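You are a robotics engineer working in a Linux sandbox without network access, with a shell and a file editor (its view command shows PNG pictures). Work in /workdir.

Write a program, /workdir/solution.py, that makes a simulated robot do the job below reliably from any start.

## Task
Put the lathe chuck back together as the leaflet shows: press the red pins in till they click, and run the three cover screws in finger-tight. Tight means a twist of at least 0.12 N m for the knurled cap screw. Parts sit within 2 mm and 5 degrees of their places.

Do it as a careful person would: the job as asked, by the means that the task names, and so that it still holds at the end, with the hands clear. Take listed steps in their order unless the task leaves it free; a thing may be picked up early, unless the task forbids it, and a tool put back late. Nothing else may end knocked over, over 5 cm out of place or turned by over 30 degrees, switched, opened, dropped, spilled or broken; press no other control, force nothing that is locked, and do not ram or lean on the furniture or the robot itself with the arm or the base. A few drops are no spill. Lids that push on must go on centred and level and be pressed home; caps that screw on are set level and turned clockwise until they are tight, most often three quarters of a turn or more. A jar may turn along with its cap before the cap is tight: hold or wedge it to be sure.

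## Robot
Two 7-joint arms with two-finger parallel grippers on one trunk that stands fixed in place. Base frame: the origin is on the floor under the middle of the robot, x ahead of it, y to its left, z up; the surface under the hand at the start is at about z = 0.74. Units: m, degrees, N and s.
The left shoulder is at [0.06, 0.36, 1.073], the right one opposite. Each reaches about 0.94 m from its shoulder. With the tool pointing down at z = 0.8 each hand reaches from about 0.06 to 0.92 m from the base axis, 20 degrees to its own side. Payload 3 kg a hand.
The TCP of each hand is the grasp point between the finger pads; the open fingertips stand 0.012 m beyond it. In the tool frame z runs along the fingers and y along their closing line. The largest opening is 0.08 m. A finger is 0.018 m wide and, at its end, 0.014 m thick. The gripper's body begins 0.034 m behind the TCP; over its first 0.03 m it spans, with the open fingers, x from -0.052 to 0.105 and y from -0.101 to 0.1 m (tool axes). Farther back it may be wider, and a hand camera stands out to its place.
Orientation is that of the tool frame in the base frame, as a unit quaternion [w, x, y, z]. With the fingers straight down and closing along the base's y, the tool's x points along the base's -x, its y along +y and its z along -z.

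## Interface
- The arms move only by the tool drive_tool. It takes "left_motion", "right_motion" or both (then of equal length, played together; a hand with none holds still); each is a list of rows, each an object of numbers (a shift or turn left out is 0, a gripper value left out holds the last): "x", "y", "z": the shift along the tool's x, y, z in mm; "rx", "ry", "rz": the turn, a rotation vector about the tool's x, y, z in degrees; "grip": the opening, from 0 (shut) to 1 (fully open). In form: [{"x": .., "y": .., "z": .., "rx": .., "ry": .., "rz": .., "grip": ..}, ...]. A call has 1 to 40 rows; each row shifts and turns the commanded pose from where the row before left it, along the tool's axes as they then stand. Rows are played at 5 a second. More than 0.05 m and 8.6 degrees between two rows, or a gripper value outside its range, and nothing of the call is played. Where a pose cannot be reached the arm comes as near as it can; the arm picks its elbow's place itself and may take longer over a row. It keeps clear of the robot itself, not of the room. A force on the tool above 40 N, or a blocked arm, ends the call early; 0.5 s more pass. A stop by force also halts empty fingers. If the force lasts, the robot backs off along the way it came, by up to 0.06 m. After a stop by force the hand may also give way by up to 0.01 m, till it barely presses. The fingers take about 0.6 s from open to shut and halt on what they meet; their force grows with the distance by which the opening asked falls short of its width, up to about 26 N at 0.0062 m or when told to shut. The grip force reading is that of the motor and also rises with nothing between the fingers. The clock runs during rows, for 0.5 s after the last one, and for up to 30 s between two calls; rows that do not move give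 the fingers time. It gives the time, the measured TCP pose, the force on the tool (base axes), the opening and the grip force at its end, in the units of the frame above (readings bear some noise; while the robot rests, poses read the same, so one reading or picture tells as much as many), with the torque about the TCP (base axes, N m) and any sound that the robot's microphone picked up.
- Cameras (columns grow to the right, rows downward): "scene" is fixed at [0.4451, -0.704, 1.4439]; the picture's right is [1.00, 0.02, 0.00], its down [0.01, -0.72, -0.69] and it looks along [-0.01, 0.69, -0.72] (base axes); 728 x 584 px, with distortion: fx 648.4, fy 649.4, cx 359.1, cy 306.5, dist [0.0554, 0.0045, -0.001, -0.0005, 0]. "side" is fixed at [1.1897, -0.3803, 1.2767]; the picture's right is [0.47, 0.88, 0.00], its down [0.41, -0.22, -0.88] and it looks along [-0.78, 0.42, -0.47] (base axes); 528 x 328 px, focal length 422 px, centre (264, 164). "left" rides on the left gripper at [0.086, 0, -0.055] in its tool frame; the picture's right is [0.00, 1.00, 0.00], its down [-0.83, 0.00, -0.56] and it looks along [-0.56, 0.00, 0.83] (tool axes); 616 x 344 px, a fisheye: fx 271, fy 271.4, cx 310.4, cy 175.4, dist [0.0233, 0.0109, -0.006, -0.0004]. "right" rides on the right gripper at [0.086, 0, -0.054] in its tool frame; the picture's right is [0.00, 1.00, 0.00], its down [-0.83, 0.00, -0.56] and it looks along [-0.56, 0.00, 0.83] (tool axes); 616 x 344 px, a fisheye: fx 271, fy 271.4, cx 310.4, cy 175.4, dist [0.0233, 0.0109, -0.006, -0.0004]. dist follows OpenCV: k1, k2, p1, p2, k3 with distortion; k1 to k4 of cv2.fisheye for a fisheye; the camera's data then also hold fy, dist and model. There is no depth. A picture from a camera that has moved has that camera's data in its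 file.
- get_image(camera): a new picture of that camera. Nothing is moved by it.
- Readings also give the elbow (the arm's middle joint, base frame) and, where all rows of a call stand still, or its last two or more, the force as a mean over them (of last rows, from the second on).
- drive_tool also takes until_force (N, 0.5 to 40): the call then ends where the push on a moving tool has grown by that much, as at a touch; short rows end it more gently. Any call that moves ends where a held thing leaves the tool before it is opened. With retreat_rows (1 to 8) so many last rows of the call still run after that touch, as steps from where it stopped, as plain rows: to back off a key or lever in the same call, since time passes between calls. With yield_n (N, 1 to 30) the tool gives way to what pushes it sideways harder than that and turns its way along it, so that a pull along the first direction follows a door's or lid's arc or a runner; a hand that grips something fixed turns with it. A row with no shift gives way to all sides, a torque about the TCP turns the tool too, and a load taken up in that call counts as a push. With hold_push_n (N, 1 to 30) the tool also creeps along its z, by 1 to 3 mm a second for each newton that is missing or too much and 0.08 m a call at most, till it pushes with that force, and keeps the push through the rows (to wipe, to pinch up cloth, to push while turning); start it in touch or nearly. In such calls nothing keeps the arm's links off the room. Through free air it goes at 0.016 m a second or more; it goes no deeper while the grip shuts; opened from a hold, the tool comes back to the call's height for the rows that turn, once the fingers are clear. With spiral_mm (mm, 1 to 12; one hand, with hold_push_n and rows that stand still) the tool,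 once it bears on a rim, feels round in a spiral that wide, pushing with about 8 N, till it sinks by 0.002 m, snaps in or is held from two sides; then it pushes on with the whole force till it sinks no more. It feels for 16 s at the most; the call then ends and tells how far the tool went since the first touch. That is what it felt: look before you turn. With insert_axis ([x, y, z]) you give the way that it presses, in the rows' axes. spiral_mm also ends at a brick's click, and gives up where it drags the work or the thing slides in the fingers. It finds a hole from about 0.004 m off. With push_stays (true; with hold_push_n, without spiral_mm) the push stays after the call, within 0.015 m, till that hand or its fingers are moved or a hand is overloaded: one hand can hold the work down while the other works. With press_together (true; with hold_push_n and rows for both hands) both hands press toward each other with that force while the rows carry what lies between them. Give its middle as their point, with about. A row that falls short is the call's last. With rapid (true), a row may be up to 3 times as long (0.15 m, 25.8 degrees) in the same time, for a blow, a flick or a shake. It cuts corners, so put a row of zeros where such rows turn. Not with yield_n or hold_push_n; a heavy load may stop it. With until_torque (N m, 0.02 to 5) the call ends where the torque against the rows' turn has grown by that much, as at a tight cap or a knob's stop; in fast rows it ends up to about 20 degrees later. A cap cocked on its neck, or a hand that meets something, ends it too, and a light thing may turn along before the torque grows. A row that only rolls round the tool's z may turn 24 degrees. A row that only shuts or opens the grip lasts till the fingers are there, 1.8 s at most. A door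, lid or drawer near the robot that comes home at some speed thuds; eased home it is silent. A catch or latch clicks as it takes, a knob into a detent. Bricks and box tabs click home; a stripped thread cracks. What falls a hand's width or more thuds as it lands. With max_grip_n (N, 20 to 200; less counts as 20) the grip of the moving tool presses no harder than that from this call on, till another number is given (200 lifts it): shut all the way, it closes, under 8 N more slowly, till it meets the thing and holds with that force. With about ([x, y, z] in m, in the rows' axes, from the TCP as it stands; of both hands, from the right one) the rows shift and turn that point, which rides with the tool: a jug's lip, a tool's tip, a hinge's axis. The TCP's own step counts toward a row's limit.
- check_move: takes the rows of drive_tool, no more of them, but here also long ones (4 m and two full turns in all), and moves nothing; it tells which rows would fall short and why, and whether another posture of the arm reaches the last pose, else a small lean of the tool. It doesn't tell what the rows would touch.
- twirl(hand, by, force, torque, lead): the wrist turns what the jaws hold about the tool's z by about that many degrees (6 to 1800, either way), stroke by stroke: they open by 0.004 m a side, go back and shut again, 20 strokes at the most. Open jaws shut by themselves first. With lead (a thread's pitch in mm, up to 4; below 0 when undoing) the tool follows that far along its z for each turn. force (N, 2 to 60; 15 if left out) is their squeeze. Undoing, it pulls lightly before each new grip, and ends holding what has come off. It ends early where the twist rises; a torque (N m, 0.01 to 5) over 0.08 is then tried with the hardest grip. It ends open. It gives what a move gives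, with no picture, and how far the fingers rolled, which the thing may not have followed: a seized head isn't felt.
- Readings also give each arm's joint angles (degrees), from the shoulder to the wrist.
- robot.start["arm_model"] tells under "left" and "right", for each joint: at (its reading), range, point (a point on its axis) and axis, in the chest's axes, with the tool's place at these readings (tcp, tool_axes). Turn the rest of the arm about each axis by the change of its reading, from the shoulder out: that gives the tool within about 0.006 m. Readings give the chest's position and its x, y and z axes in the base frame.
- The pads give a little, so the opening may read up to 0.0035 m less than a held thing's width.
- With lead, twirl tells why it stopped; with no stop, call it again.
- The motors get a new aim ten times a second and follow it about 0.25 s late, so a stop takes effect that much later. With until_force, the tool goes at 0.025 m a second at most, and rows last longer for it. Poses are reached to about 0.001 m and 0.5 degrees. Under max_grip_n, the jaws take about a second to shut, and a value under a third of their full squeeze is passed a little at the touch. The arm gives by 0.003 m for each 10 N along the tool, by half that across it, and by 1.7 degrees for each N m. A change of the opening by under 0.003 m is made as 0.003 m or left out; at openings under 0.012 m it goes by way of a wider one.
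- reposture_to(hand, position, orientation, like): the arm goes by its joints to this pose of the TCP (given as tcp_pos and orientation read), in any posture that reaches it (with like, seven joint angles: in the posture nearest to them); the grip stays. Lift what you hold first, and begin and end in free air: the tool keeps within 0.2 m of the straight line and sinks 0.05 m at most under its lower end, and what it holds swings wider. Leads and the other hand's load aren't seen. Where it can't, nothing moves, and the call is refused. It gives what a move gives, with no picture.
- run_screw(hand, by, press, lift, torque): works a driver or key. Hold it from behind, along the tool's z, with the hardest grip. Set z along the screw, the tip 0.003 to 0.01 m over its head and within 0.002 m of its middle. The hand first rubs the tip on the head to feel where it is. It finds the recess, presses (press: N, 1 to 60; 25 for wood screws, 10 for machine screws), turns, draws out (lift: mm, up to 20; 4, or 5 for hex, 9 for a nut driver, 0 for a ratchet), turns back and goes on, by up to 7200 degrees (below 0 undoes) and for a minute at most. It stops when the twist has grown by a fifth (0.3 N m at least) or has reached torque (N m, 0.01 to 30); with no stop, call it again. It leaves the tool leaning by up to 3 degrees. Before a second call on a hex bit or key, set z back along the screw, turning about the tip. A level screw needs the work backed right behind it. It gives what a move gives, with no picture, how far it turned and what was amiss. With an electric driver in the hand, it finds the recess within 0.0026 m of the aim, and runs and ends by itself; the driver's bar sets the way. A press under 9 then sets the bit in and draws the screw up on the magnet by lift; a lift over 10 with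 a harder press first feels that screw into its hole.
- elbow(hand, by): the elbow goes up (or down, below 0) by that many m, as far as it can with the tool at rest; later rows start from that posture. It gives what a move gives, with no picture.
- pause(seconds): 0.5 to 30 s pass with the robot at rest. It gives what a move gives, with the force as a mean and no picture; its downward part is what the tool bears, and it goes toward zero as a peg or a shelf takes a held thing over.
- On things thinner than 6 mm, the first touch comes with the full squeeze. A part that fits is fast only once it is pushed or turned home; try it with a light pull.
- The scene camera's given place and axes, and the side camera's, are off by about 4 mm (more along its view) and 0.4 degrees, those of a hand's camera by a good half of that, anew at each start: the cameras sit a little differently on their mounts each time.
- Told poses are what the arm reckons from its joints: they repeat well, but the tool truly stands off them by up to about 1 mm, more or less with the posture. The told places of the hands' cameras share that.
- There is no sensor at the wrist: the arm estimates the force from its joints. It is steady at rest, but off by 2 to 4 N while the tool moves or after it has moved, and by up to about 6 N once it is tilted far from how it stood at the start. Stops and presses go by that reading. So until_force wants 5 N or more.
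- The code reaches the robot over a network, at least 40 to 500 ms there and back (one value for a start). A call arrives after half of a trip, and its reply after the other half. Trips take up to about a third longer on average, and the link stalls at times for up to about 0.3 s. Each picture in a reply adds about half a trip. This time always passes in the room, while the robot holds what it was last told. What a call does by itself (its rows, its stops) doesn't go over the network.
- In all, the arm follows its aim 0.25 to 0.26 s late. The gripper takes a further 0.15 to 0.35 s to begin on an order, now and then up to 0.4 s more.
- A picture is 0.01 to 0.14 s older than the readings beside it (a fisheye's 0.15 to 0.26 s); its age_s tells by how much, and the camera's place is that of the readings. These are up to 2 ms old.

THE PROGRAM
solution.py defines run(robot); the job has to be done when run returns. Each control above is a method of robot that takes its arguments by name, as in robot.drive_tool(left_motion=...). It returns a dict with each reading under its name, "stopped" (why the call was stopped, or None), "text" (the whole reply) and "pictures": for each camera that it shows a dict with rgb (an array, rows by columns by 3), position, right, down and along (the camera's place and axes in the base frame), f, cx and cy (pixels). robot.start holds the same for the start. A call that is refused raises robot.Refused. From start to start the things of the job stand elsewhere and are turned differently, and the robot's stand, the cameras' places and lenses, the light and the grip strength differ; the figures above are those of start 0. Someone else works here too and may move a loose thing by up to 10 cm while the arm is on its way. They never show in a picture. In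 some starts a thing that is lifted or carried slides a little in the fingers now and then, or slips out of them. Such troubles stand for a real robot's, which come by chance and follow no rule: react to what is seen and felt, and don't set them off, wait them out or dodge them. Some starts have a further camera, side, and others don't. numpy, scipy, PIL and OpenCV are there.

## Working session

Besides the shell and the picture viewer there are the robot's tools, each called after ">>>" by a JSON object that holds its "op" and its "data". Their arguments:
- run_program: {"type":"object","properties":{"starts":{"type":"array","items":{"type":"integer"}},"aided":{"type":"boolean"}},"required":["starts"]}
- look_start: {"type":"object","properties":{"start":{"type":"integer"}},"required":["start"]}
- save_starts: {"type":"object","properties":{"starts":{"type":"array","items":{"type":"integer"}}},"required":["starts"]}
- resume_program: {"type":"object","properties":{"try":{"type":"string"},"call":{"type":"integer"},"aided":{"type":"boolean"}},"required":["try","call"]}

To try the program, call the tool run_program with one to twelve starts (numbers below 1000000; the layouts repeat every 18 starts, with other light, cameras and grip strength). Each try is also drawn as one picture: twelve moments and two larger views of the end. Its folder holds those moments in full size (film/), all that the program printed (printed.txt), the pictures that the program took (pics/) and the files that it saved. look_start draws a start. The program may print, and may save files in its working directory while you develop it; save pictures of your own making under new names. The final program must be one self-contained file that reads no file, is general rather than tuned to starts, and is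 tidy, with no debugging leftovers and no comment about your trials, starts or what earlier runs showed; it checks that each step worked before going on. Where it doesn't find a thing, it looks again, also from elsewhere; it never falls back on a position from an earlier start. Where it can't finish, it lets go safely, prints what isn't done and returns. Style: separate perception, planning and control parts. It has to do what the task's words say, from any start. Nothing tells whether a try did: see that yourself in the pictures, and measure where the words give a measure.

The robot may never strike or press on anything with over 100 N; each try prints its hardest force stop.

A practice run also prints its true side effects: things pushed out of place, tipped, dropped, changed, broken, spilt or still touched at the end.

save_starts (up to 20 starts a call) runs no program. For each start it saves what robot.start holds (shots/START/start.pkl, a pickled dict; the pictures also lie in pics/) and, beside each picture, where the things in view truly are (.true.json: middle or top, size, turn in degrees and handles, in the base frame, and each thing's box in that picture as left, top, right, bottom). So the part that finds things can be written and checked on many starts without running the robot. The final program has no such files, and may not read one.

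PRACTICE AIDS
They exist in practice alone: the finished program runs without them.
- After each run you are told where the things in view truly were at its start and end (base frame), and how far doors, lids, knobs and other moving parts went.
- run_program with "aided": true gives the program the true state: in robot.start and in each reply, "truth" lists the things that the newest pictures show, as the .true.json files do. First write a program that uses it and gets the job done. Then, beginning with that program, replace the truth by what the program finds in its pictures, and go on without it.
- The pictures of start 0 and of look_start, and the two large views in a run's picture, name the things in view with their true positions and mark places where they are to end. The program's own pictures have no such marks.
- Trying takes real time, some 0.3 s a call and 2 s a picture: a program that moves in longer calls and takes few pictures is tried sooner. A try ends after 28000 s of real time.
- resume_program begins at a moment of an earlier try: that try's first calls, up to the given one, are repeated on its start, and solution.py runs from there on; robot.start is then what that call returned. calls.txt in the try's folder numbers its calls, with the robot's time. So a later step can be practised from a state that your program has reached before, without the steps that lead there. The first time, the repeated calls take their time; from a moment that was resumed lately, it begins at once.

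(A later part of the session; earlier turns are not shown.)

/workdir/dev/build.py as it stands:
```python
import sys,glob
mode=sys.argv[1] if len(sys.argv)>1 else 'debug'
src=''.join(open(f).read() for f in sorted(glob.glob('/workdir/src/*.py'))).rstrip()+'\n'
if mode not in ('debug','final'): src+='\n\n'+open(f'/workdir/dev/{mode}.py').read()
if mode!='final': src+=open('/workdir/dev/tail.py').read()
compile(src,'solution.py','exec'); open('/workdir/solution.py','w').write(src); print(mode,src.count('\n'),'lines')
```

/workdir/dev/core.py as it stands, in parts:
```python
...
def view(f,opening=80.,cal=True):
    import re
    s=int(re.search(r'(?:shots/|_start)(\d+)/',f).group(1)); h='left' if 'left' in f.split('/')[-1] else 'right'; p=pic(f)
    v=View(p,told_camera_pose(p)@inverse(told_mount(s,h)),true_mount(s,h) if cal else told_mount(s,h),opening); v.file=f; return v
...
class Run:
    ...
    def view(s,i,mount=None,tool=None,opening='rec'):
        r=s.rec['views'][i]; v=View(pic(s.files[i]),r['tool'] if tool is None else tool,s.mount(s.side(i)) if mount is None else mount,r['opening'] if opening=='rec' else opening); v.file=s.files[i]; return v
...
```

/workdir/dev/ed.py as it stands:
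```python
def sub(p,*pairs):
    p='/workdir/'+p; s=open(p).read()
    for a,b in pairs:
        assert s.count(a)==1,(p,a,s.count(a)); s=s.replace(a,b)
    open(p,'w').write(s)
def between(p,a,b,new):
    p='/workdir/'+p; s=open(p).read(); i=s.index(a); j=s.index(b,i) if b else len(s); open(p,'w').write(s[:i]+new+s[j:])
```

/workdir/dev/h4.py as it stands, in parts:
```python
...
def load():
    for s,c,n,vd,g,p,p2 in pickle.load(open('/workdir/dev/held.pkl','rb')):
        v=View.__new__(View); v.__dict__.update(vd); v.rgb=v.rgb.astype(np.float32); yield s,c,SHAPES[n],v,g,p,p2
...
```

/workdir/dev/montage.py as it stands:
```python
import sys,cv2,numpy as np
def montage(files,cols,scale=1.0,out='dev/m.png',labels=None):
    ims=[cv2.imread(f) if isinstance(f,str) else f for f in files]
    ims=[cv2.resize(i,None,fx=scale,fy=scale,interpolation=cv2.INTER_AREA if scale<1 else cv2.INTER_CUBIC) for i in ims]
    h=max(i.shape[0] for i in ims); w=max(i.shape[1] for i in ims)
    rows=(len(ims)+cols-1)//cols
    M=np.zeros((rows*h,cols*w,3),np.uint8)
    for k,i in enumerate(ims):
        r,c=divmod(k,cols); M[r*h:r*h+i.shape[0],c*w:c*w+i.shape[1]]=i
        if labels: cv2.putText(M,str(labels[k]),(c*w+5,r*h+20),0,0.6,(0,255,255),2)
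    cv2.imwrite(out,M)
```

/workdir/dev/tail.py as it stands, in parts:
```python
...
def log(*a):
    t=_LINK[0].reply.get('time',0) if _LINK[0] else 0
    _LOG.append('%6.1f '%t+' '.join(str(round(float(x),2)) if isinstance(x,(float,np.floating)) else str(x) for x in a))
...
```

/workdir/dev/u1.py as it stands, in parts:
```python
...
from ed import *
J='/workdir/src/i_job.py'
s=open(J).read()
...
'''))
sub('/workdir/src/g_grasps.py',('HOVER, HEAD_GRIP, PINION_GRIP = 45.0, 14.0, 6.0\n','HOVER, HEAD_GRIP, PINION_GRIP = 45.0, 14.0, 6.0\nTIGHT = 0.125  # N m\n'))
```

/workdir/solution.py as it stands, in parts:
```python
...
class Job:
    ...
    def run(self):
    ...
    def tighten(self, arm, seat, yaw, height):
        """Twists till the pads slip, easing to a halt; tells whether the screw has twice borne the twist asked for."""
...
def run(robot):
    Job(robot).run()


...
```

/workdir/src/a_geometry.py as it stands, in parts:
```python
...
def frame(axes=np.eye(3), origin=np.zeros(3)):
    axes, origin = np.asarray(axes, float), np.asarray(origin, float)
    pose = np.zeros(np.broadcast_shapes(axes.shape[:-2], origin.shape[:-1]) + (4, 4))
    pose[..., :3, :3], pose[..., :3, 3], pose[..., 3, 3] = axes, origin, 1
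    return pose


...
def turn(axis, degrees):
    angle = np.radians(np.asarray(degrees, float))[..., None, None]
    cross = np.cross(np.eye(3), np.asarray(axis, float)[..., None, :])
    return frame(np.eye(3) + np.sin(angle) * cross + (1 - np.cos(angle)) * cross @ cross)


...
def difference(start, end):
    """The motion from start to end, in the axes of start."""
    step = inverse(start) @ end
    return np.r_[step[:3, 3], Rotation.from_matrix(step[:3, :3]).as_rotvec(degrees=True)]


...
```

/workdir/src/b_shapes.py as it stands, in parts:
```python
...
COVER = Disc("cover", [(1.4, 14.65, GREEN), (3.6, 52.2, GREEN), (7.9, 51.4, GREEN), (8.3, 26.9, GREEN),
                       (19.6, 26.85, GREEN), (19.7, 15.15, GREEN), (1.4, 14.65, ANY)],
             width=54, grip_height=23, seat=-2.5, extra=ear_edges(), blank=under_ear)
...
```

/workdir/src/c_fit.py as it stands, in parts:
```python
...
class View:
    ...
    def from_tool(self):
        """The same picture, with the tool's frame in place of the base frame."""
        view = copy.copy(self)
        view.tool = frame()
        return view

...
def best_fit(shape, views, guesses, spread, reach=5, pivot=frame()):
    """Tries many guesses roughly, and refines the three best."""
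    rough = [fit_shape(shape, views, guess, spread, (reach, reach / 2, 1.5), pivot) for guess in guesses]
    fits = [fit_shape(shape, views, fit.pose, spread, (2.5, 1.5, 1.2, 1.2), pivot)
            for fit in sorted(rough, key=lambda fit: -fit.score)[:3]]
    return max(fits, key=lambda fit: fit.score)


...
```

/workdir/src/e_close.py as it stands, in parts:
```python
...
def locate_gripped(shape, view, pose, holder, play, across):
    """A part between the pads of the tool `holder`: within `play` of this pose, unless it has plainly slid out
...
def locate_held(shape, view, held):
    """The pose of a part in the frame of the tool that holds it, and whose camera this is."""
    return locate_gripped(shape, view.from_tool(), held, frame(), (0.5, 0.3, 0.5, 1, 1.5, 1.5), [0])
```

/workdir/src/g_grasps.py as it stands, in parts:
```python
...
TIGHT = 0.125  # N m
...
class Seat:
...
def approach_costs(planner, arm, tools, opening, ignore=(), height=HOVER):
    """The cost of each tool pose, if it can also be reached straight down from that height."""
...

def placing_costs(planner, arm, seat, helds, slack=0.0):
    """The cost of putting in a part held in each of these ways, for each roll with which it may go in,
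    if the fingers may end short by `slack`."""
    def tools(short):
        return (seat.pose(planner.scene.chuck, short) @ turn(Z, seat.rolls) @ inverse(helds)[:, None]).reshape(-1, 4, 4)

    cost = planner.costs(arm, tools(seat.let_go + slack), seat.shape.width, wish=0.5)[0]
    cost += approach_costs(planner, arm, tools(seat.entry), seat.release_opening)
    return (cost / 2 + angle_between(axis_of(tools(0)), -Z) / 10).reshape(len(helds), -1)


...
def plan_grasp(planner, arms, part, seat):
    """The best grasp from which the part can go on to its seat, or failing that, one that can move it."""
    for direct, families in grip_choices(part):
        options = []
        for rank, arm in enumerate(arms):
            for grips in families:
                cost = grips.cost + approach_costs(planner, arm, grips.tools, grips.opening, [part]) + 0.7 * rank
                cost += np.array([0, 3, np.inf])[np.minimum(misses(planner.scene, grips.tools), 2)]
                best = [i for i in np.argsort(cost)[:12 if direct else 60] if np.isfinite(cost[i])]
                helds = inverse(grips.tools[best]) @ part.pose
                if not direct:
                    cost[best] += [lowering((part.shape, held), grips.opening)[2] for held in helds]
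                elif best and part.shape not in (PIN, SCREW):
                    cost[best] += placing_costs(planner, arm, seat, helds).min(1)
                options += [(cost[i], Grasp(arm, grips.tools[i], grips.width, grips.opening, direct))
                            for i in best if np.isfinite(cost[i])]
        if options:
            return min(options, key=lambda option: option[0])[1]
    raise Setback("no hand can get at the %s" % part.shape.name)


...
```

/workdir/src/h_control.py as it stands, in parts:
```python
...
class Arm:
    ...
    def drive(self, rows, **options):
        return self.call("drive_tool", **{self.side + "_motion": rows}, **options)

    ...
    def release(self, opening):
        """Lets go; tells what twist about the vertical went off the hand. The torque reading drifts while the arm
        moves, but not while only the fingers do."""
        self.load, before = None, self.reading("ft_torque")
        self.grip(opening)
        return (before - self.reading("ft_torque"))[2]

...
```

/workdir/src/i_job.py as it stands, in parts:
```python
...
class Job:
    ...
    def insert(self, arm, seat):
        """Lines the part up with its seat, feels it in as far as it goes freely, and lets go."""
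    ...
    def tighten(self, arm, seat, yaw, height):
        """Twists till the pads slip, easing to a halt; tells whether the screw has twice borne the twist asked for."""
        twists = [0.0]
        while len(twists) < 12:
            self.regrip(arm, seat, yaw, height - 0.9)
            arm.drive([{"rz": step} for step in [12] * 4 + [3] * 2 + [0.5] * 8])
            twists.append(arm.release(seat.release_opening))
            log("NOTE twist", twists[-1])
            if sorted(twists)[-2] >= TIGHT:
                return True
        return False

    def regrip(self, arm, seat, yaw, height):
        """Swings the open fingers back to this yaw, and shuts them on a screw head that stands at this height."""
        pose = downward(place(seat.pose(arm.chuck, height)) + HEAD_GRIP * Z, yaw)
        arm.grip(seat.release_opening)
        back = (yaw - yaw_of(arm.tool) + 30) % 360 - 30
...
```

>>> {"op": "run_program", "data": {"starts": [3608,3602], "aided": true}}

```text
start 3608: the program ran to its end; ended at 669 s after 345 calls; force stops 1, the hardest at 40 N; side effects: none; picture: runs/029_start3608/film.png
truly, at the start (base frame, m): scroll gear middle [0.488, 0.28, 0.752], turned 111.0 degrees; thrust ring middle [0.294, 0.288, 0.744], turned -18.0 degrees; back cover middle [0.396, 0.469, 0.75], turned -69.0 degrees; pinion middle [0.42, -0.122, 0.761], turned -90.0 degrees; pinion middle [0.42, -0.187, 0.761], turned -90.0 degrees; pinion middle [0.42, -0.252, 0.761], turned -90.0 degrees; retaining pin middle [0.327, 0.023, 0.746], turned -71.0 degrees; knurled cap screw middle [0.593, -0.115, 0.748], turned -149.0 degrees; retaining pin middle [0.584, -0.071, 0.746], turned 150.0 degrees; knurled cap screw middle [0.47, -0.033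, 0.748], turned -127.0 degrees; retaining pin middle [0.333, 0.116, 0.746], turned -140.0 degrees; knurled cap screw middle [0.618, -0.194, 0.748], turned 91.0 degrees; parts block middle [0.464, -0.187, 0.749], turned -90.0 degrees; leaflet middle [0.768, 0.17, 0.873], turned -89.0 degrees; cutting fluid bottle middle [1.035, -0.21, 0.961], turned 90.0 degrees
truly, at the end (base frame, m): scroll gear middle [0.488, 0.28, 0.752], turned 111.0 degrees; thrust ring middle [0.294, 0.288, 0.744], turned -18.0 degrees; back cover middle [0.461, 0.1, 0.817], turned -90.0 degrees; pinion middle [0.42, -0.122, 0.761], turned -90.0 degrees; pinion middle [0.42, -0.187, 0.761], turned -90.0 degrees; pinion middle [0.42, -0.252, 0.761], turned -90.0 degrees; retaining pin middle [0.327, 0.023, 0.746], turned -71.0 degrees; knurled cap screw middle [0.41, 0.1, 0.813], turned -64.0 degrees; retaining pin middle [0.584, -0.071, 0.746], turned 150.0 degrees; knurled cap screw middle [0.47, -0.033, 0.748], turned -127.0 degrees; retaining pin middle [0.333, 0.116, 0.746], turned -140.0 degrees; knurled cap screw middle [0.618, -0.194, 0.748], turned 91.0 degrees; parts block middle [0.464, -0.187, 0.749], turned -90.0 degrees
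left felt 4.97 stroke 240
felt -0.11
start 0 g 25.5 [-60.0] 1:0.12/14.8 3:0.08/14.8 7:0.08/14.8 9:0.10/14.8 13:0.11/14.8 15:0.14/15.1 18:0.17/15.1 21:0.19/15.3 24:0.12/15.3 27:0.17/15.6 30:0.10/15.6 34:0.09/15.6 39:0.00/15.6 46:-0.03/15.3 52:0.00/15.1 57:0.06/14.8
start 10 g 25.9 [-62.0] 11:0.04/14.8 14:0.10/14.8 16:0.08/15.1 19:0.11/15.1 22:0.12/15.3 25:0.15/15.3 28:0.11/15.6 31:0.12/15.6 34:0.12/15.6 38:0.12/15.6 41:0.04/15.6 43:-0.03/15.6 49:0.00/15.3 55:0.10/15.1 62:0.08/14.8 68:0.10/14.8
start 20 g 26.0 [-64.0] 21:0.18/15.1 23:0.18/15.1 26:0.11/15.3 29:0.15/15.6 32:0.13/15.6 35:0.16/15.6 38:0.09/15.6 42:0.07/15.6 44:0.06/15.6 47:0.00/15.6 50:0.01/15.3 53:0.05/15.3 60:0.05/14.8 66:0.12/14.8 71:-0.01/14.8 77:0.09/14.8
twirl 0.12 ['time: 614.9', 'stops so far: 1, the hardest at 40 N', 'fingers rolled: 2.0', 'strokes: 2', 'stopped: the twist at the wrist rose to the torque asked for'] [  0.  13.  33. 149. -20.  21.  24.] [410.3 100.2 828.1] [-64.0]
twirl 0.15 ['time: 632.5', 'stops so far: 1, the hardest at 40 N', 'fingers rolled: 12.0', 'strokes: 2', 'stopped: the twist at the wrist rose to the torque asked for'] [ -2.  14.  35. 149. -22.  21.  11.] [410.5 100.  828. ] [-64.0]
twirl 0.2 ['time: 652.5', 'stops so far: 1, the hardest at 40 N', 'fingers rolled: 25.0', 'strokes: 2', 'stopped: the twist at the wrist rose to the torque asked for'] [ -3.  14.  35. 149. -22.  21.   4.] [410.1 100.6 828.5] [-64.0]
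twirl 0.3 ['time: 664.0', 'stops so far: 1, the hardest at 40 N', 'fingers rolled: 40.0', 'strokes: 1'] [  2.  13.  32. 149. -19.  21. -14.] [410.1 100.6 828.3] [-64.0]
The chuck is together: the pins are pressed home and the screws are tight.
cpu 21 calls 341 pics 26

start 3602: the program ran to its end; ended at 617 s after 349 calls; force stops 0; side effects: none; picture: runs/029_start3602/film.png
truly, at the start (base frame, m): scroll gear middle [0.607, 0.175, 0.752], turned -33.0 degrees; thrust ring middle [0.468, 0.189, 0.744], turned -67.0 degrees; back cover middle [0.508, 0.328, 0.75], turned 92.0 degrees; pinion middle [0.542, -0.162, 0.761], turned -86.0 degrees; pinion middle [0.546, -0.227, 0.761], turned -86.0 degrees; pinion middle [0.551, -0.292, 0.761], turned -86.0 degrees; retaining pin middle [0.378, 0.043, 0.746], turned -8.0 degrees; knurled cap screw middle [0.334, 0.118, 0.748], turned 76.0 degrees; retaining pin middle [0.366, -0.103, 0.746], turned -86.0 degrees; knurled cap screw middle [0.361, -0.012, 0.748], turned -131.0 degrees; retaining pin middle [0.357, -0.298, 0.746], turned -129.0 degrees; knurled cap screw middle [0.421, -0.198, 0.748], turned -36.0 degrees; parts block middle [0.59, -0.224, 0.749], turned -86.0 degrees; leaflet middle [0.808, 0.155, 0.873], turned -86.0 degrees
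truly, at the end (base frame, m): scroll gear middle [0.607, 0.175, 0.752], turned -33.0 degrees; thrust ring middle [0.468, 0.189, 0.744], turned -67.0 degrees; back cover middle [0.524, 0.058, 0.817], turned 150.0 degrees; pinion middle [0.542, -0.162, 0.761], turned -86.0 degrees; pinion middle [0.546, -0.227, 0.761], turned -86.0 degrees; pinion middle [0.551, -0.292, 0.761], turned -86.0 degrees; retaining pin middle [0.378, 0.043, 0.746], turned -8.0 degrees; knurled cap screw middle [0.334, 0.118, 0.748], turned 76.0 degrees; retaining pin middle [0.366, -0.103, 0.746], turned -86.0 degrees; knurled cap screw middle [0.55, -0.002, 0.813], turned -63.0 degrees; retaining pin middle [0.357, -0.298, 0.746], turned -129.0 degrees; knurled cap screw middle [0.421, -0.198, 0.748], turned -36.0 degrees; parts block middle [0.59, -0.224, 0.749], turned -86.0 degrees
Setback with the cover: the cover slipped out of the fingers.
left felt 5.28 stroke 240
felt 0.34
start 0 g 30.1 [-59.0] 1:0.03/14.6 3:0.03/14.6 6:0.09/14.8 9:0.04/14.8 12:0.17/15.0 15:0.15/15.1 18:-0.01/15.1 21:0.18/15.3 24:0.11/15.5 27:0.17/15.5 30:0.14/15.6 34:0.10/15.6 39:-0.06/15.5 46:-0.03/15.3 51:0.00/15.1 57:0.09/14.8
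start 10 g 30.1 [-61.0] 11:0.07/14.8 13:0.10/14.8 16:0.09/15.0 19:0.18/15.1 22:0.19/15.3 25:0.18/15.5 28:0.12/15.5 31:0.15/15.5 34:0.15/15.6 37:0.05/15.6 40:0.03/15.6 44:0.06/15.5 49:-0.02/15.3 55:0.08/15.0 61:0.07/14.8 67:0.07/14.6
start 20 g 29.4 [-63.0] 21:0.22/15.1 23:0.08/15.1 26:0.12/15.3 29:0.17/15.5 32:0.17/15.5 35:0.15/15.6 38:0.04/15.6 42:0.03/15.6 44:-0.02/15.5 47:-0.06/15.5 51:-0.03/15.3 54:0.00/15.1 59:0.09/14.8 65:0.06/14.6 71:0.04/14.8 78:0.15/15.0
twirl 0.12 ['time: 569.1', 'fingers rolled: 19.0', 'strokes: 2', 'stopped: the twist at the wrist rose to the torque asked for'] [  9.  35.  28. 113. -26.  38.   6.] [549.9  -1.5 828.1] [-63.0]
twirl 0.15 ['time: 584.4', 'fingers rolled: 2.0', 'strokes: 2', 'stopped: the twist at the wrist rose to the torque asked for'] [ 13.  34.  23. 113. -21.  37.  25.] [549.9  -1.5 828. ] [-62.0]
twirl 0.2 ['time: 602.7', 'fingers rolled: 40.0', 'strokes: 2'] [ 11.  34.  26. 113. -24.  38. -17.] [550.1  -1.6 827.8] [-63.0]
twirl 0.3 ['time: 612.7', 'fingers rolled: 40.0', 'strokes: 1'] [ 15.  33.  21. 113. -20.  37. -14.] [550.3  -1.9 828.2] [-63.0]
The chuck is together: the pins are pressed home and the screws are tight.
cpu 34 calls 345 pics 27
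```

```bash
cd /workdir; awk '{t=substr($0,1,6)+0} t>=599 && t<=640' runs/028_start3604/log.txt | grep FIT | cut -c1-200; python - <<'E'
import pickle,numpy as np
np.set_printoptions(precision=2,suppress=True,linewidth=200)
r=pickle.load(open('/workdir/runs/028_start3604/rec.pkl','rb'))
for i in range(301,310):
    f=r['fits'][i]; p=f['pose']; print(i,np.degrees(np.arctan2(p[1,0],p[0,0])).round(2),p[:3,3],round(f['score'],3), 'guess', np.degrees(np.arctan2(f['guess'][...,1,0],f['guess'][...,0,0])).round(2) if f['guess'].ndim==2 else '')
E
cat dev/vf.py; cat src/c_fit.py
```

```text
 599.5 FIT301 cover pics [302, 304] at [705.24 341.91 739.84] axis [-0.01  0.01  1.  ] score 0.36  
 606.7 FIT302 cover pics [307] at [705.14 341.89 740.22] axis [-0.    0.01  1.  ] score 0.33 moved [-0.09 -0.03  0.22 -0.39 -0.27 -0.34]
 620.1 FIT303 cover pics [315] at [-0.81 -0.08 24.34] axis [ 0.01  0.   -1.  ] score 0.28 moved [-0.1   0.05 -1.44 -0.51 -0.33 -0.16]
 620.1 FIT304 cover pics [315] at [-1.12 -0.17 24.97] axis [ 0.02  0.   -1.  ] score 0.28 moved [-0.03 -0.26 -2.07 -0.98 -0.52 -0.5 ]
 620.1 FIT305 cover pics [315] at [-1.17 -0.19 25.33] axis [ 0.02  0.   -1.  ] score 0.32 moved [-0.03 -0.31 -0.42 -1.37 -0.64 -0.18]
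 620.1 FIT306 cover pics [315] at [-1.16 -0.19 25.39] axis [ 0.02  0.   -1.  ] score 0.33 moved [-0.03 -0.3   1.51 -1.28 -0.55 -0.3 ]
 620.1 FIT307 cover pics [315] at [-0.71 -0.18 26.79] axis [-0.    0.01 -1.  ] score 0.21 moved [-0.25  0.09  2.11 -0.05  0.29  0.09]
 620.1 FIT308 cover pics [315] at [-0.34 -0.25 30.46] axis [-0.01  0.01 -1.  ] score 0.13 moved [-0.49  0.38  0.44  0.15  0.59  0.27]
 638.5 FIT309 cover pics [325, 327] at [570.37  -0.3  807.27] axis [0. 0. 1.] score 0.38  
301 -2.58 [705.24 341.91 739.84] 0.36 guess 
302 -2.92 [705.14 341.89 740.22] 0.333 guess -2.58
303 120.06 [-0.81 -0.08 24.34] 0.283 guess 119.91
304 120.4 [-1.12 -0.17 24.97] 0.28 guess 119.91
305 120.08 [-1.17 -0.19 25.33] 0.325 guess 119.91
306 120.2 [-1.16 -0.19 25.39] 0.328 guess 119.91
307 119.82 [-0.71 -0.18 26.79] 0.207 guess 119.91
308 119.64 [-0.34 -0.25 30.46] 0.133 guess 119.91
309 175.85 [570.37  -0.3  807.27] 0.377 guess 
from core import *
# vf.py run fit [run fit ...]: overlays of logged fits, with the truth nearby
ims=[]; a=sys.argv[1:]
for d,k in zip(a[::2],a[1::2]):
    r=Run(d); sh,vs,f=r.fit(int(k)); c=apply(f['pose'],getattr(sh,'middle',0)*Z)
    for v,(i,*_) in zip(vs,f['views']):
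        ims.append(overlay(v,[(sh,f['pose'])],size=300,margin=45))
    T=r.rec['views'][i].get('truth') or []
    print(d,k,sh.name,c.round(1),axis_of(f['pose']).round(2),'%.2f'%f['score'],[(t['name'],t['centre'],t['yaw'],t['tilt']) for t in T if np.linalg.norm(1000*np.array(t['centre'])-c)<70])
while len(ims)%4: ims.append(0*ims[0])
cv2.imwrite('/workdir/dev/m.png',np.vstack([np.hstack(ims[i:i+4]) for i in range(0,len(ims),4)]))
# ======================================================================================================
# Perception: pictures, and fitting a known shape to their edges
# ======================================================================================================

def tone_of(rgb):
    logs = np.log(rgb + 6)
    return np.stack([logs[..., 0] - logs[..., 1], logs[..., 2] - logs[..., 1], logs.mean(-1)], -1)


def blocked_by_boxes(boxes, eye, targets):
    """Whether the way from the eye to each target leads through one of the boxes."""
    crossings = (boxes - eye) / ((targets - eye)[:, None, None, :] + 1e-9)
    enter, leave = crossings.min(2).max(-1), crossings.max(2).min(-1)
    return ((enter < leave) & (enter < 0.99) & (leave > 0)).any(1)


class View:
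    """A picture from a hand's fisheye camera, with the poses of camera and tool when it was taken."""

    def __init__(self, picture, tool, mount, opening):
        self.tool, self.mount, self.opening = tool, mount, opening
        self.focal = np.array([picture["f"], picture.get("fy", picture["f"])])
        self.centre, self.distortion = np.array([picture["cx"], picture["cy"]]) - 0.5, picture.get("dist", [0] * 4)
        self.rgb = cv2.GaussianBlur(np.asarray(picture["rgb"], np.float32), (0, 0), 0.6)
        self.size = np.array(self.rgb.shape[1::-1])

    @property
    def pose(self):
        return self.tool @ self.mount

    def from_tool(self):
        """The same picture, with the tool's frame in place of the base frame."""
        view = copy.copy(self)
        view.tool = frame()
        return view

    def project(self, points):
        local = apply(inverse(self.pose), points)
        off_axis = np.hypot(local[..., 0], local[..., 1]) + 1e-9
        angle = np.minimum(np.arctan2(off_axis, local[..., 2]), 1.4)
        bent = angle * np.polyval(np.r_[self.distortion[3::-1], 1], angle ** 2)
        return self.centre + self.focal * local[..., :2] * (bent / off_axis)[..., None]

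    def in_picture(self, pixels):
        inside = (pixels > 3).all(-1) & (pixels < self.size - [4, 22]).all(-1)
        return inside & (np.linalg.norm((pixels - self.centre) / self.focal, axis=-1) < 1.08)

    def sees(self, points):
        seen = self.in_picture(self.project(points))
        if self.opening is None:
            return seen
        return seen & ~blocked_by_boxes(finger_boxes(self.opening), place(self.mount),
                                        apply(inverse(self.tool), points))

    def sample(self, pixels, image=None):
        pixels = np.asarray(pixels, np.float32)
        return cv2.remap(self.rgb if image is None else image, pixels[..., 0], pixels[..., 1], cv2.INTER_LINEAR,
                         borderMode=cv2.BORDER_REPLICATE)


Matches = namedtuple("Matches", "view point pixel normal weight strength")
# The score (0 to 1) tells how well a shape's edges fit on average; the evidence also counts how many are seen.
Fit = namedtuple("Fit", "pose score evidence")


def edge_strength(edges, contrast, inner, outer):
    """How much a contrast between these colours counts as each of the edges (along the first axis)."""
    step, agreement = tone_of(inner) - tone_of(outer), []
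    for tint, sign in ((edges.inside, 1), (edges.outside, -1)):
        along = sign * (step * TINTS[tint][:, None]).sum(-1)
        agreement.append(np.clip(np.where((tint == STEEL)[:, None], np.abs(along), along), 0, 1))
    crease = (edges.inside == edges.outside)[:, None]
    return contrast / (contrast + 0.15) * np.where(crease, 0.45, 0.15 + 0.85 * np.maximum(*agreement))


def contrast_of(step, inner, outer):
    return np.linalg.norm(step, axis=-1) / (np.linalg.norm(inner + outer, axis=-1) / 2 + 60)


def match_edges(shape, pose, view, reach):
    """For each visible edge point, the likeliest edge in the picture within about `reach` pixels across it."""
    edges = shape.outline(apply(inverse(pose), place(view.pose)))
    edges = chosen(edges, view.sees(apply(pose, edges.point)))
    if len(edges.point) < 3:
        return None
    pixel, ahead, outside = (view.project(apply(pose, edges.point + 0.2 * step))
                             for step in (0, edges.tangent, edges.outward))
    normal = unit(ahead - pixel) @ [[0, 1], [-1, 0]]
    normal *= np.sign(((outside - pixel) * normal).sum(1))[:, None]
    half = int(5 * reach) + 5
    offsets = np.arange(-half, half + 1) / 2
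    colour = view.sample(pixel[:, None] + offsets[:, None] * normal[:, None])
    contrast = contrast_of(colour[:, 6:-2] - colour[:, 2:-6], colour[:, :-8], colour[:, 8:])
    strength, offsets = edge_strength(edges, contrast, colour[:, :-8], colour[:, 8:]), offsets[4:-4]
    before, here, after = contrast[:, :-2], contrast[:, 1:-1], contrast[:, 2:]
    merit = strength[:, 1:-1] * (here >= before) * (here >= after) * np.exp(-0.5 * (offsets[1:-1] / reach) ** 2)
    best = np.arange(len(pixel)), merit.argmax(1)
    between = 0.25 * (before - after)[best] / ((before + after - 2 * here)[best] - 1e-9)
    found = pixel + (offsets[1:-1][best[1]] + np.clip(between, -0.25, 0.25))[:, None] * normal
    crease = edges.inside == edges.outside
    return Matches(view, edges.point, found, normal, merit[best] ** 2, merit[best] / np.where(crease, 0.6, 1))


def scan(shape, views, pose, shifts):
    """A rough score of the shape's outline for each of many shifts of this pose."""
    score = np.zeros(len(shifts))
    for view in views:
        edges = shape.outline(apply(inverse(pose), place(view.pose)))
        inner, outer = (view.sample(view.project(apply(pose, edges.point + side * edges.outward)[:, None] + shifts))
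                        for side in (-1.7, 1.7))
        score += edge_strength(edges, contrast_of(inner - outer, inner, outer), inner, outer).mean(0)
    return score


def fit_shape(shape, views, guess, spread, reaches=(5, 3, 1.5, 1.2), pivot=frame()):
    """Moves the shape from its guessed pose onto the edges in the views. `spread` says how far it may be off along
    and about the axes of `pivot`, a pose in the shape's frame."""
    def posed(values):
        return guess @ pivot @ motion(values * spread) @ inverse(pivot)

    spread, state = np.asarray(spread, float), np.zeros(6)
    for reach in reaches:
        matches = [m for m in (match_edges(shape, posed(state), view, reach) for view in views) if m]
        if not matches:
            return Fit(guess, 0.0, 0.0)
        weight = np.concatenate([m.weight for m in matches])
        for _ in range(3):
            poses = posed(state + 1e-3 * np.vstack([np.zeros(6), np.eye(6)]))
            error = np.hstack([((m.view.project(apply(poses, m.point)) - m.pixel) * m.normal).sum(-1)
                               for m in matches])
            slope = (error[1:] - error[0]) / 1e-3
            trust = 1.5 * weight / (1 + (error[0] / (0.5 * reach)) ** 2)
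            state -= np.linalg.solve(slope * trust @ slope.T + np.eye(6), slope * trust @ error[0] + state)
    strength = np.concatenate([m.strength for m in matches])
    return Fit(posed(state), strength.mean(), (strength - 0.1).sum())


def best_fit(shape, views, guesses, spread, reach=5, pivot=frame()):
    """Tries many guesses roughly, and refines the three best."""
    rough = [fit_shape(shape, views, guess, spread, (reach, reach / 2, 1.5), pivot) for guess in guesses]
    fits = [fit_shape(shape, views, fit.pose, spread, (2.5, 1.5, 1.2, 1.2), pivot)
            for fit in sorted(rough, key=lambda fit: -fit.score)[:3]]
    return max(fits, key=lambda fit: fit.score)


def calibrate_mount(views):
    """The camera's true pose on the hand, from where the finger pads appear in pictures with the jaws open."""
    views, told = [view.from_tool() for view in views], views[0].mount
    for view in views:
        view.opening = None
    along, across = combinations((-2.5, 0, 2.5), (-2.5, 0, 2.5))
    fit = best_fit(pad_shape(FULL_OPENING, told), views, told @ shift(along, across), (2, 2, 2, 0.15, 0.15, 0.15))
    return fit._replace(pose=told @ inverse(fit.pose) @ told)
```

```bash
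cd /workdir/dev; python vf.py 028_start3604 302 028_start3604 306 028_start3604 309 | cut -c1-150; grep -E "FIT.*chuck" ../runs/028_start3604/log.txt | cut -c1-160; python - <<'E'
import pickle,numpy as np
r=pickle.load(open('/workdir/runs/028_start3604/rec.pkl','rb'))
y=lambda p: round(float(np.degrees(np.arctan2(p[1,0],p[0,0]))),2)
print([(i,y(f['pose'])) for i,f in enumerate(r['fits']) if f['shape']=='chuck'])
for v in r['views']:
    if v['call'] in (307,315): print(v['call'],y(v['tool']), v['load'] and y(v['tool']@v['load'][1]))
E
```

```text
028_start3604 302 cover [705.1 342.  750.1] [-0.    0.01  1.  ] 0.33 []
028_start3604 306 cover [-0.9 -0.1 15.5] [ 0.02  0.   -1.  ] 0.33 []
028_start3604 309 cover [570.4  -0.3 817.1] [0. 0. 1.] 0.38 []
  18.8 FIT3 chuck pics [5, 7, 10, 12] at [570.6    0.35 810.  ] axis [-0. -0.  1.] score 0.48  
  18.8 FIT4 chuck pics [5, 7, 10, 12] at [570.6    0.35 810.  ] axis [-0. -0.  1.] score 0.48  
  35.7 FIT9 chuck pics [14, 16] at [570.49   0.2  810.23] axis [-0. -0.  1.] score 0.44  
  47.6 FIT10 chuck pics [19, 21] at [569.84   0.02 810.24] axis [ 0. -0.  1.] score 0.49  
[(3, 0.17), (4, 0.16), (9, 0.5), (10, 0.21)]
307 117.33 None
315 60.26 -59.65
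```

View /workdir/dev/m.png

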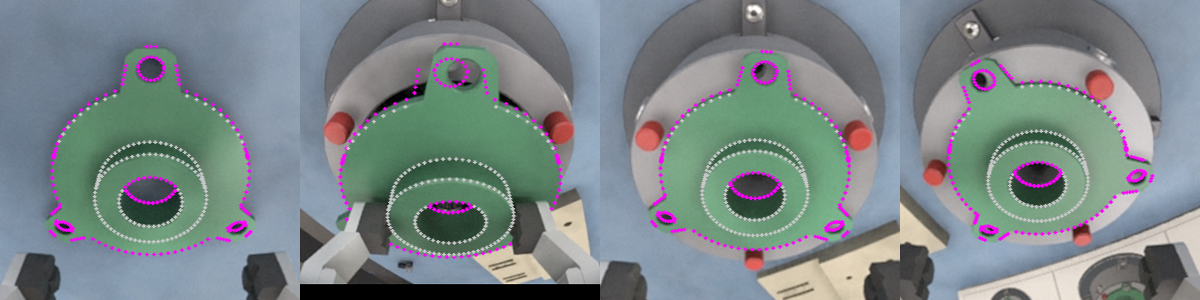

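```bash
cd /workdir; python - <<'E'
import sys; sys.path.insert(0,'/workdir/dev')
from ed import sub
sub('src/e_close.py',
 ('''    return locate_gripped(shape, view.from_tool(), held, frame(), (0.5, 0.3, 0.5, 1, 1.5, 1.5), [0])''',
  '''    view, play = view.from_tool(), (0.5, 0.3, 0.5, 1, 1.5, 1.5)
    fit = locate_gripped(shape, view, held, frame(), play, [0])
    return best_fit(shape, [view], fit.pose @ turn(Z, np.arange(-18, 19, 3)), play, 3) if shape is COVER else fit'''))
sub('src/g_grasps.py',
 ("def placing_costs(planner, arm, seat, helds, slack=0.0):","def placing_costs(planner, arm, seat, helds, ignore=(), slack=0.0):"),
 ("seat.shape.width, wish=0.5)[0]","seat.shape.width, ignore, wish=0.5)[0]"),
 ("cost += approach_costs(planner, arm, tools(seat.entry), seat.release_opening)","cost += approach_costs(planner, arm, tools(seat.entry), seat.release_opening, ignore)"),
 ("placing_costs(planner, arm, seat, helds).min(1)","placing_costs(planner, arm, seat, helds, [part]).min(1)"))
sub('src/i_job.py',
 ('''        """Twists till the pads slip, easing to a halt; tells whether the screw has twice borne the twist asked for."""
        twists = [0.0]
        while len(twists) < 12:
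            self.regrip(arm, seat, yaw, height - 0.9)
            arm.drive([{"rz": step} for step in [12] * 4 + [3] * 2 + [0.5] * 8])
            twists.append(arm.release(seat.release_opening))
            log("NOTE twist", twists[-1])
            if sorted(twists)[-2] >= TIGHT:
                return True
        return False
''','''        """Twists till the pads slip, easing to a halt; tells whether the screw has twice borne the twist asked for.
        The pads bite hardest just before one of the head's six corners, so the strokes vary until they end there."""
        length, borne = 22, 0
        for _ in range(14):
            self.regrip(arm, seat, yaw, height - 0.9)
            arm.drive([{"rz": (length - 4) / 6}] * 6 + [{"rz": 0.5}] * 8)
            twist = arm.release(seat.release_opening)
            log("NOTE twist", twist, length)
            if twist < TIGHT:
                length = 10 + (length + 3) % 60
            elif borne:
                return True
            borne = borne or twist >= TIGHT
        return False
'''),
 ("length, borne = 22, 0","length, borne = 22, False"))
E
cat > dev/h9.py <<'E'
from core import *
import glob,os
for d in sorted(glob.glob('/workdir/runs/02[289]_*')):
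    n=os.path.basename(d)
    if not os.path.exists(d+'/rec.pkl'): continue
    r=Run(n)
    for i,f in enumerate(r.rec['fits']):
        if f['shape']=='cover' and np.abs(f['pose'][:3,3]).max()<100 and r.rec['fits'][i-1]['views'][0][0]!=f['views'][0][0]:
            sh,vs,_=r.fit(i); held=f['guess']
            a=locate_gripped(sh,vs[0],held,frame(),(0.5,0.3,0.5,1,1.5,1.5),[0]); b=locate_held(sh,vs[0],held)
            print(n,difference(held,a.pose).round(1),'%.2f'%a.score,difference(held,b.pose).round(1),'%.2f'%b.score)
E
cd dev; cat core.py | head -20; python h9.py
```

```text
"""Loads src/*.py into one namespace for offline tests."""
import glob,json,sys,time
sys.path.insert(0,'/workdir/dev')
for _f in sorted(glob.glob('/workdir/src/*.py')): exec(compile(open(_f).read(),_f,'exec'))
from montage import montage
from lay import truth
np.set_printoptions(precision=2,suppress=True,linewidth=200)
def told_camera_pose(picture):
    u, _, v = np.linalg.svd(np.array([picture["right"], picture["down"], picture["along"]], float).T)
    return frame(u @ v, 1000 * np.array(picture["position"]))
def pic(f):
    d=json.load(open(f[:-4]+'.json')); d['rgb']=cv2.imread(f)[...,::-1].copy(); return d
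import pickle,functools
@functools.cache
def start_of(s): return pickle.load(open(f'/workdir/shots/{s}/start.pkl','rb'))
@functools.cache
def told_mount(s,h):
    st=start_of(s); q=st[h+'_orientation']; T=frame(Rotation.from_quat([*q[1:],q[0]]).as_matrix(),1000*np.array(st[h+'_tcp_pos']))
    return inverse(T)@told_camera_pose(st['pictures'][h])
@functools.cache
022_start1800 [ 0.3  0.  -0.2 -0.1  0.1  0.6] 0.36 [ 0.3  0.  -0.2 -0.3  0.1  0.6] 0.36
022_start1801 [ 0.2  0.2  0.2  0.  -0.  -0.1] 0.39 [ 0.3  0.3  0.3 -0.3 -0.  -0.1] 0.38
022_start1803 [ 0.4  0.1 -0.7 -0.   0.3 -0.1] 0.40 [ 0.5  0.2 -0.7 -0.1  0.3 -0.1] 0.40
022_start1805 [ 0.3  0.  -0.1  0.   0.1 -0.1] 0.37 [ 0.4  0.  -0.   0.1  0.1 -0.1] 0.37
022_start1806 [-0.2  0.4  0.2  0.1 -0.   0.3] 0.35 [-0.3  0.6  0.3  0.1 -0.   0.3] 0.36
022_start1807 [-0.2  0.5  0.4 -0.1  0.   0. ] 0.40 [-0.3  0.6  0.7 -0.2  0.2  0. ] 0.40
022_start1809 [ 0.1 -0.4 -1.2 -0.1  0.2 -0.1] 0.37 [ 0.2 -0.6 -1.4 -0.1  0.  -0.2] 0.38
022_start1811 [-0.3  0.2 -0.9 -0.5 -0.1  0.1] 0.40 [-0.3  0.  -1.1 -0.5 -0.3  0.1] 0.41
022_start1812 [-0.2  0.1 -0.5  0.2  0.4  0. ] 0.36 [-0.2  0.1 -0.5  0.1  0.4  0.1] 0.36
022_start1815 [-0.   0.1 -0.5 -0.1  0.  -0.1] 0.39 [-0.   0.1 -0.6 -0.2  0.1 -0.2] 0.39
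022_start1816 [-0.2  0.   0.4  0.2  0.1 -0.2] 0.39 [-0.3  0.   0.4  0.4 -0.  -0.3] 0.38
022_start1817 [-0.1 -0.2  0.1  0.5  0.1 -0.1] 0.36 [-0.  -0.2  0.1  0.7  0.3 -0.1] 0.36
028_start3602 [-0.3  0.4 -5.8  0.   0.1 -0.7] 0.37 [-0.5  0.6 -5.6  0.1  0.1 -1.1] 0.37
028_start3604 [-0.1  0.1 -1.4 -0.5 -0.3 -0.2] 0.28 [-0.2 -0.  -2.3 -1.2 -1.  -4.3] 0.37
028_start3608 [ 0.1 -0.  -0.2 -0.1 -0.3  0.4] 0.41 [ 0.1 -0.  -0.2 -0.2 -0.3  0.4] 0.41
028_start3610 [-0.3  0.3  0.  -0.  -0.1  0.1] 0.39 [-0.4  0.4  0.1  0.1 -0.2  0.1] 0.38
029_start3608 [-0.   0.1  0.1 -0.   0.2 -0.2] 0.40 [-0.   0.2  0.1 -0.1  0.2 -0.3] 0.39
```

```bash
cd /workdir; cat > dev/x_cov.py <<'E'
_ch=Job.check_hold; _once=[]
def _check(self,arm):
    _ch(self,arm)
    if arm.load[0] is COVER and not _once:
        _once.append(1); arm.load=COVER,arm.load[1]@turn(Z,6)
Job.check_hold=_check
E
python dev/build.py x_cov
```

```text
x_cov 2040 lines
```

>>> {"op": "run_program", "data": {"starts": [3604,3608], "aided": true}}

```text
start 3604: the program ran to its end; ended at 1427 s after 699 calls; force stops 1, the hardest at 40 N; side effects: none; picture: runs/030_start3604/film.png
truly, at the start (base frame, m): scroll gear middle [0.475, 0.141, 0.752], turned -11.0 degrees; thrust ring middle [0.39, -0.046, 0.744], turned -42.0 degrees; back cover middle [0.701, 0.335, 0.75], turned -33.0 degrees; pinion middle [0.52, -0.19, 0.761], turned -91.0 degrees; pinion middle [0.519, -0.255, 0.761], turned -91.0 degrees; pinion middle [0.518, -0.32, 0.761], turned -91.0 degrees; retaining pin middle [0.68, -0.283, 0.746], turned -80.0 degrees; knurled cap screw middle [0.382, -0.191, 0.748], turned 141.0 degrees; retaining pin middle [0.469, -0.087, 0.746], turned 176.0 degrees; knurled cap screw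 middle [0.776, -0.301, 0.748], turned -125.0 degrees; retaining pin middle [0.503, -0.402, 0.746], turned -103.0 degrees; knurled cap screw middle [0.723, -0.382, 0.748], turned -119.0 degrees; parts block middle [0.563, -0.256, 0.749], turned -91.0 degrees; leaflet middle [0.836, -0.014, 0.873], turned -92.0 degrees
truly, at the end (base frame, m): scroll gear middle [0.57, 0.0, 0.786], turned -162.0 degrees; thrust ring middle [0.57, 0.0, 0.802], turned 135.0 degrees; back cover middle [0.562, 0.001, 0.817], turned -90.0 degrees; pinion middle [0.619, 0.0, 0.794], turned 90.0 degrees; pinion middle [0.545, 0.043, 0.794], turned -150.0 degrees; pinion middle [0.545, -0.042, 0.794], turned -30.0 degrees; retaining pin middle [0.54, 0.052, 0.81], turned -101.0 degrees; knurled cap screw middle [0.6, 0.052, 0.813], turned -68.0 degrees; retaining pin middle [0.63, 0.0, 0.81], turned 89.0 degrees; knurled cap screw middle [0.51, 0.0, 0.813], turned -72.0 degrees; retaining pin middle [0.54, -0.052, 0.81], turned -113.0 degrees; knurled cap screw middle [0.6, -0.052, 0.813], turned -62.0 degrees; parts block middle [0.563, -0.256, 0.749], turned -91.0 degrees
Setback with the red pin: the red pin slipped out of the fingers.
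Setback with the cover: it does not lie in its place.
The chuck is together: the pins are pressed home and the screws are tight.
cpu 117 calls 699 pics 86

start 3608: the program ran to its end; ended at 1461 s after 714 calls; force stops 0; side effects: none; picture: runs/030_start3608/film.png
truly, at the start (base frame, m): scroll gear middle [0.488, 0.28, 0.752], turned 111.0 degrees; thrust ring middle [0.294, 0.288, 0.744], turned -18.0 degrees; back cover middle [0.396, 0.469, 0.75], turned -69.0 degrees; pinion middle [0.42, -0.122, 0.761], turned -90.0 degrees; pinion middle [0.42, -0.187, 0.761], turned -90.0 degrees; pinion middle [0.42, -0.252, 0.761], turned -90.0 degrees; retaining pin middle [0.327, 0.023, 0.746], turned -71.0 degrees; knurled cap screw middle [0.593, -0.115, 0.748], turned -149.0 degrees; retaining pin middle [0.584, -0.071, 0.746], turned 150.0 degrees; knurled cap screw middle [0.47, -0.033, 0.748], turned -127.0 degrees; retaining pin middle [0.333, 0.116, 0.746], turned -140.0 degrees; knurled cap screw middle [0.618, -0.194, 0.748], turned 91.0 degrees; parts block middle [0.464, -0.187, 0.749], turned -90.0 degrees; leaflet middle [0.768, 0.17, 0.873], turned -89.0 degrees; cutting fluid bottle middle [1.035, -0.21, 0.961], turned 90.0 degrees
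truly, at the end (base frame, m): scroll gear middle [0.47, 0.1, 0.786], turned 12.0 degrees; thrust ring middle [0.47, 0.1, 0.802], turned 38.0 degrees; back cover middle [0.474, 0.092, 0.817], turned 30.0 degrees; pinion middle [0.519, 0.1, 0.794], turned 90.0 degrees; pinion middle [0.445, 0.143, 0.794], turned -150.0 degrees; pinion middle [0.445, 0.058, 0.794], turned -30.0 degrees; retaining pin middle [0.44, 0.152, 0.81], turned -77.0 degrees; knurled cap screw middle [0.41, 0.1, 0.813], turned -68.0 degrees; retaining pin middle [0.44, 0.048, 0.81], turned -92.0 degrees; knurled cap screw middle [0.5, 0.152, 0.813], turned -53.0 degrees; retaining pin middle [0.53, 0.1, 0.81], turned -119.0 degrees; knurled cap screw middle [0.5, 0.048, 0.813], turned -50.0 degrees; parts block middle [0.464, -0.187, 0.749], turned -90.0 degrees
truly, parts that move: spray bottle trigger turns from 0 (shut) to 20 (open) degrees: -0 at the start, -0 to -0 on the way, -0 at the end
Setback with the thrust ring: it has been moved.
Setback with the cover: it does not lie in its place.
The chuck is together: the pins are pressed home and the screws are tight.
cpu 109 calls 714 pics 88
```

```bash
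cd /workdir; cat > dev/tw.sh <<'E'
#!/bin/bash
# tw.sh run... : twists and heights
for r in "$@"; do echo -n "$(basename $r): "; grep -E "NOTE (twist|height|cover)" $r/log.txt | awk '{ if($3=="twist") printf "%s@%s ", $4,$5; else if ($3=="height" && c) printf "[h%s] ",$4; else if ($3=="cover") {c=1; printf "cov%s ", $NF}}'; echo; done
E
chmod +x dev/tw.sh; dev/tw.sh runs/030_*
python dev/build.py debug; cp solution.py dev/solution_031.py
```

```text
030_start3604: cov-6.32] cov-0.19] [h4.45] [h-0.45] 0.16@22 0.13@22 [h5.21] [h0.11] 0.12@22 0.11@35 0.05@48 0.05@61 0.13@14 0.31@14 [h5.33] [h0.12] 0.14@22 0.12@22 0.08@35 -0.01@48 0.08@61 0.1@14 0.14@27 
030_start3608: cov] cov0.16] [h4.8] [h-0.18] 0.15@22 0.07@22 0.14@35 [h4.62] [h-0.08] 0.11@22 0.06@35 0.07@48 0.04@61 0.07@14 0.09@27 0.08@40 0.02@53 0.04@66 0.06@19 0.18@32 0.17@32 [h5.18] [h0.38] 0.22@22 0.14@22 
debug 2032 lines
```

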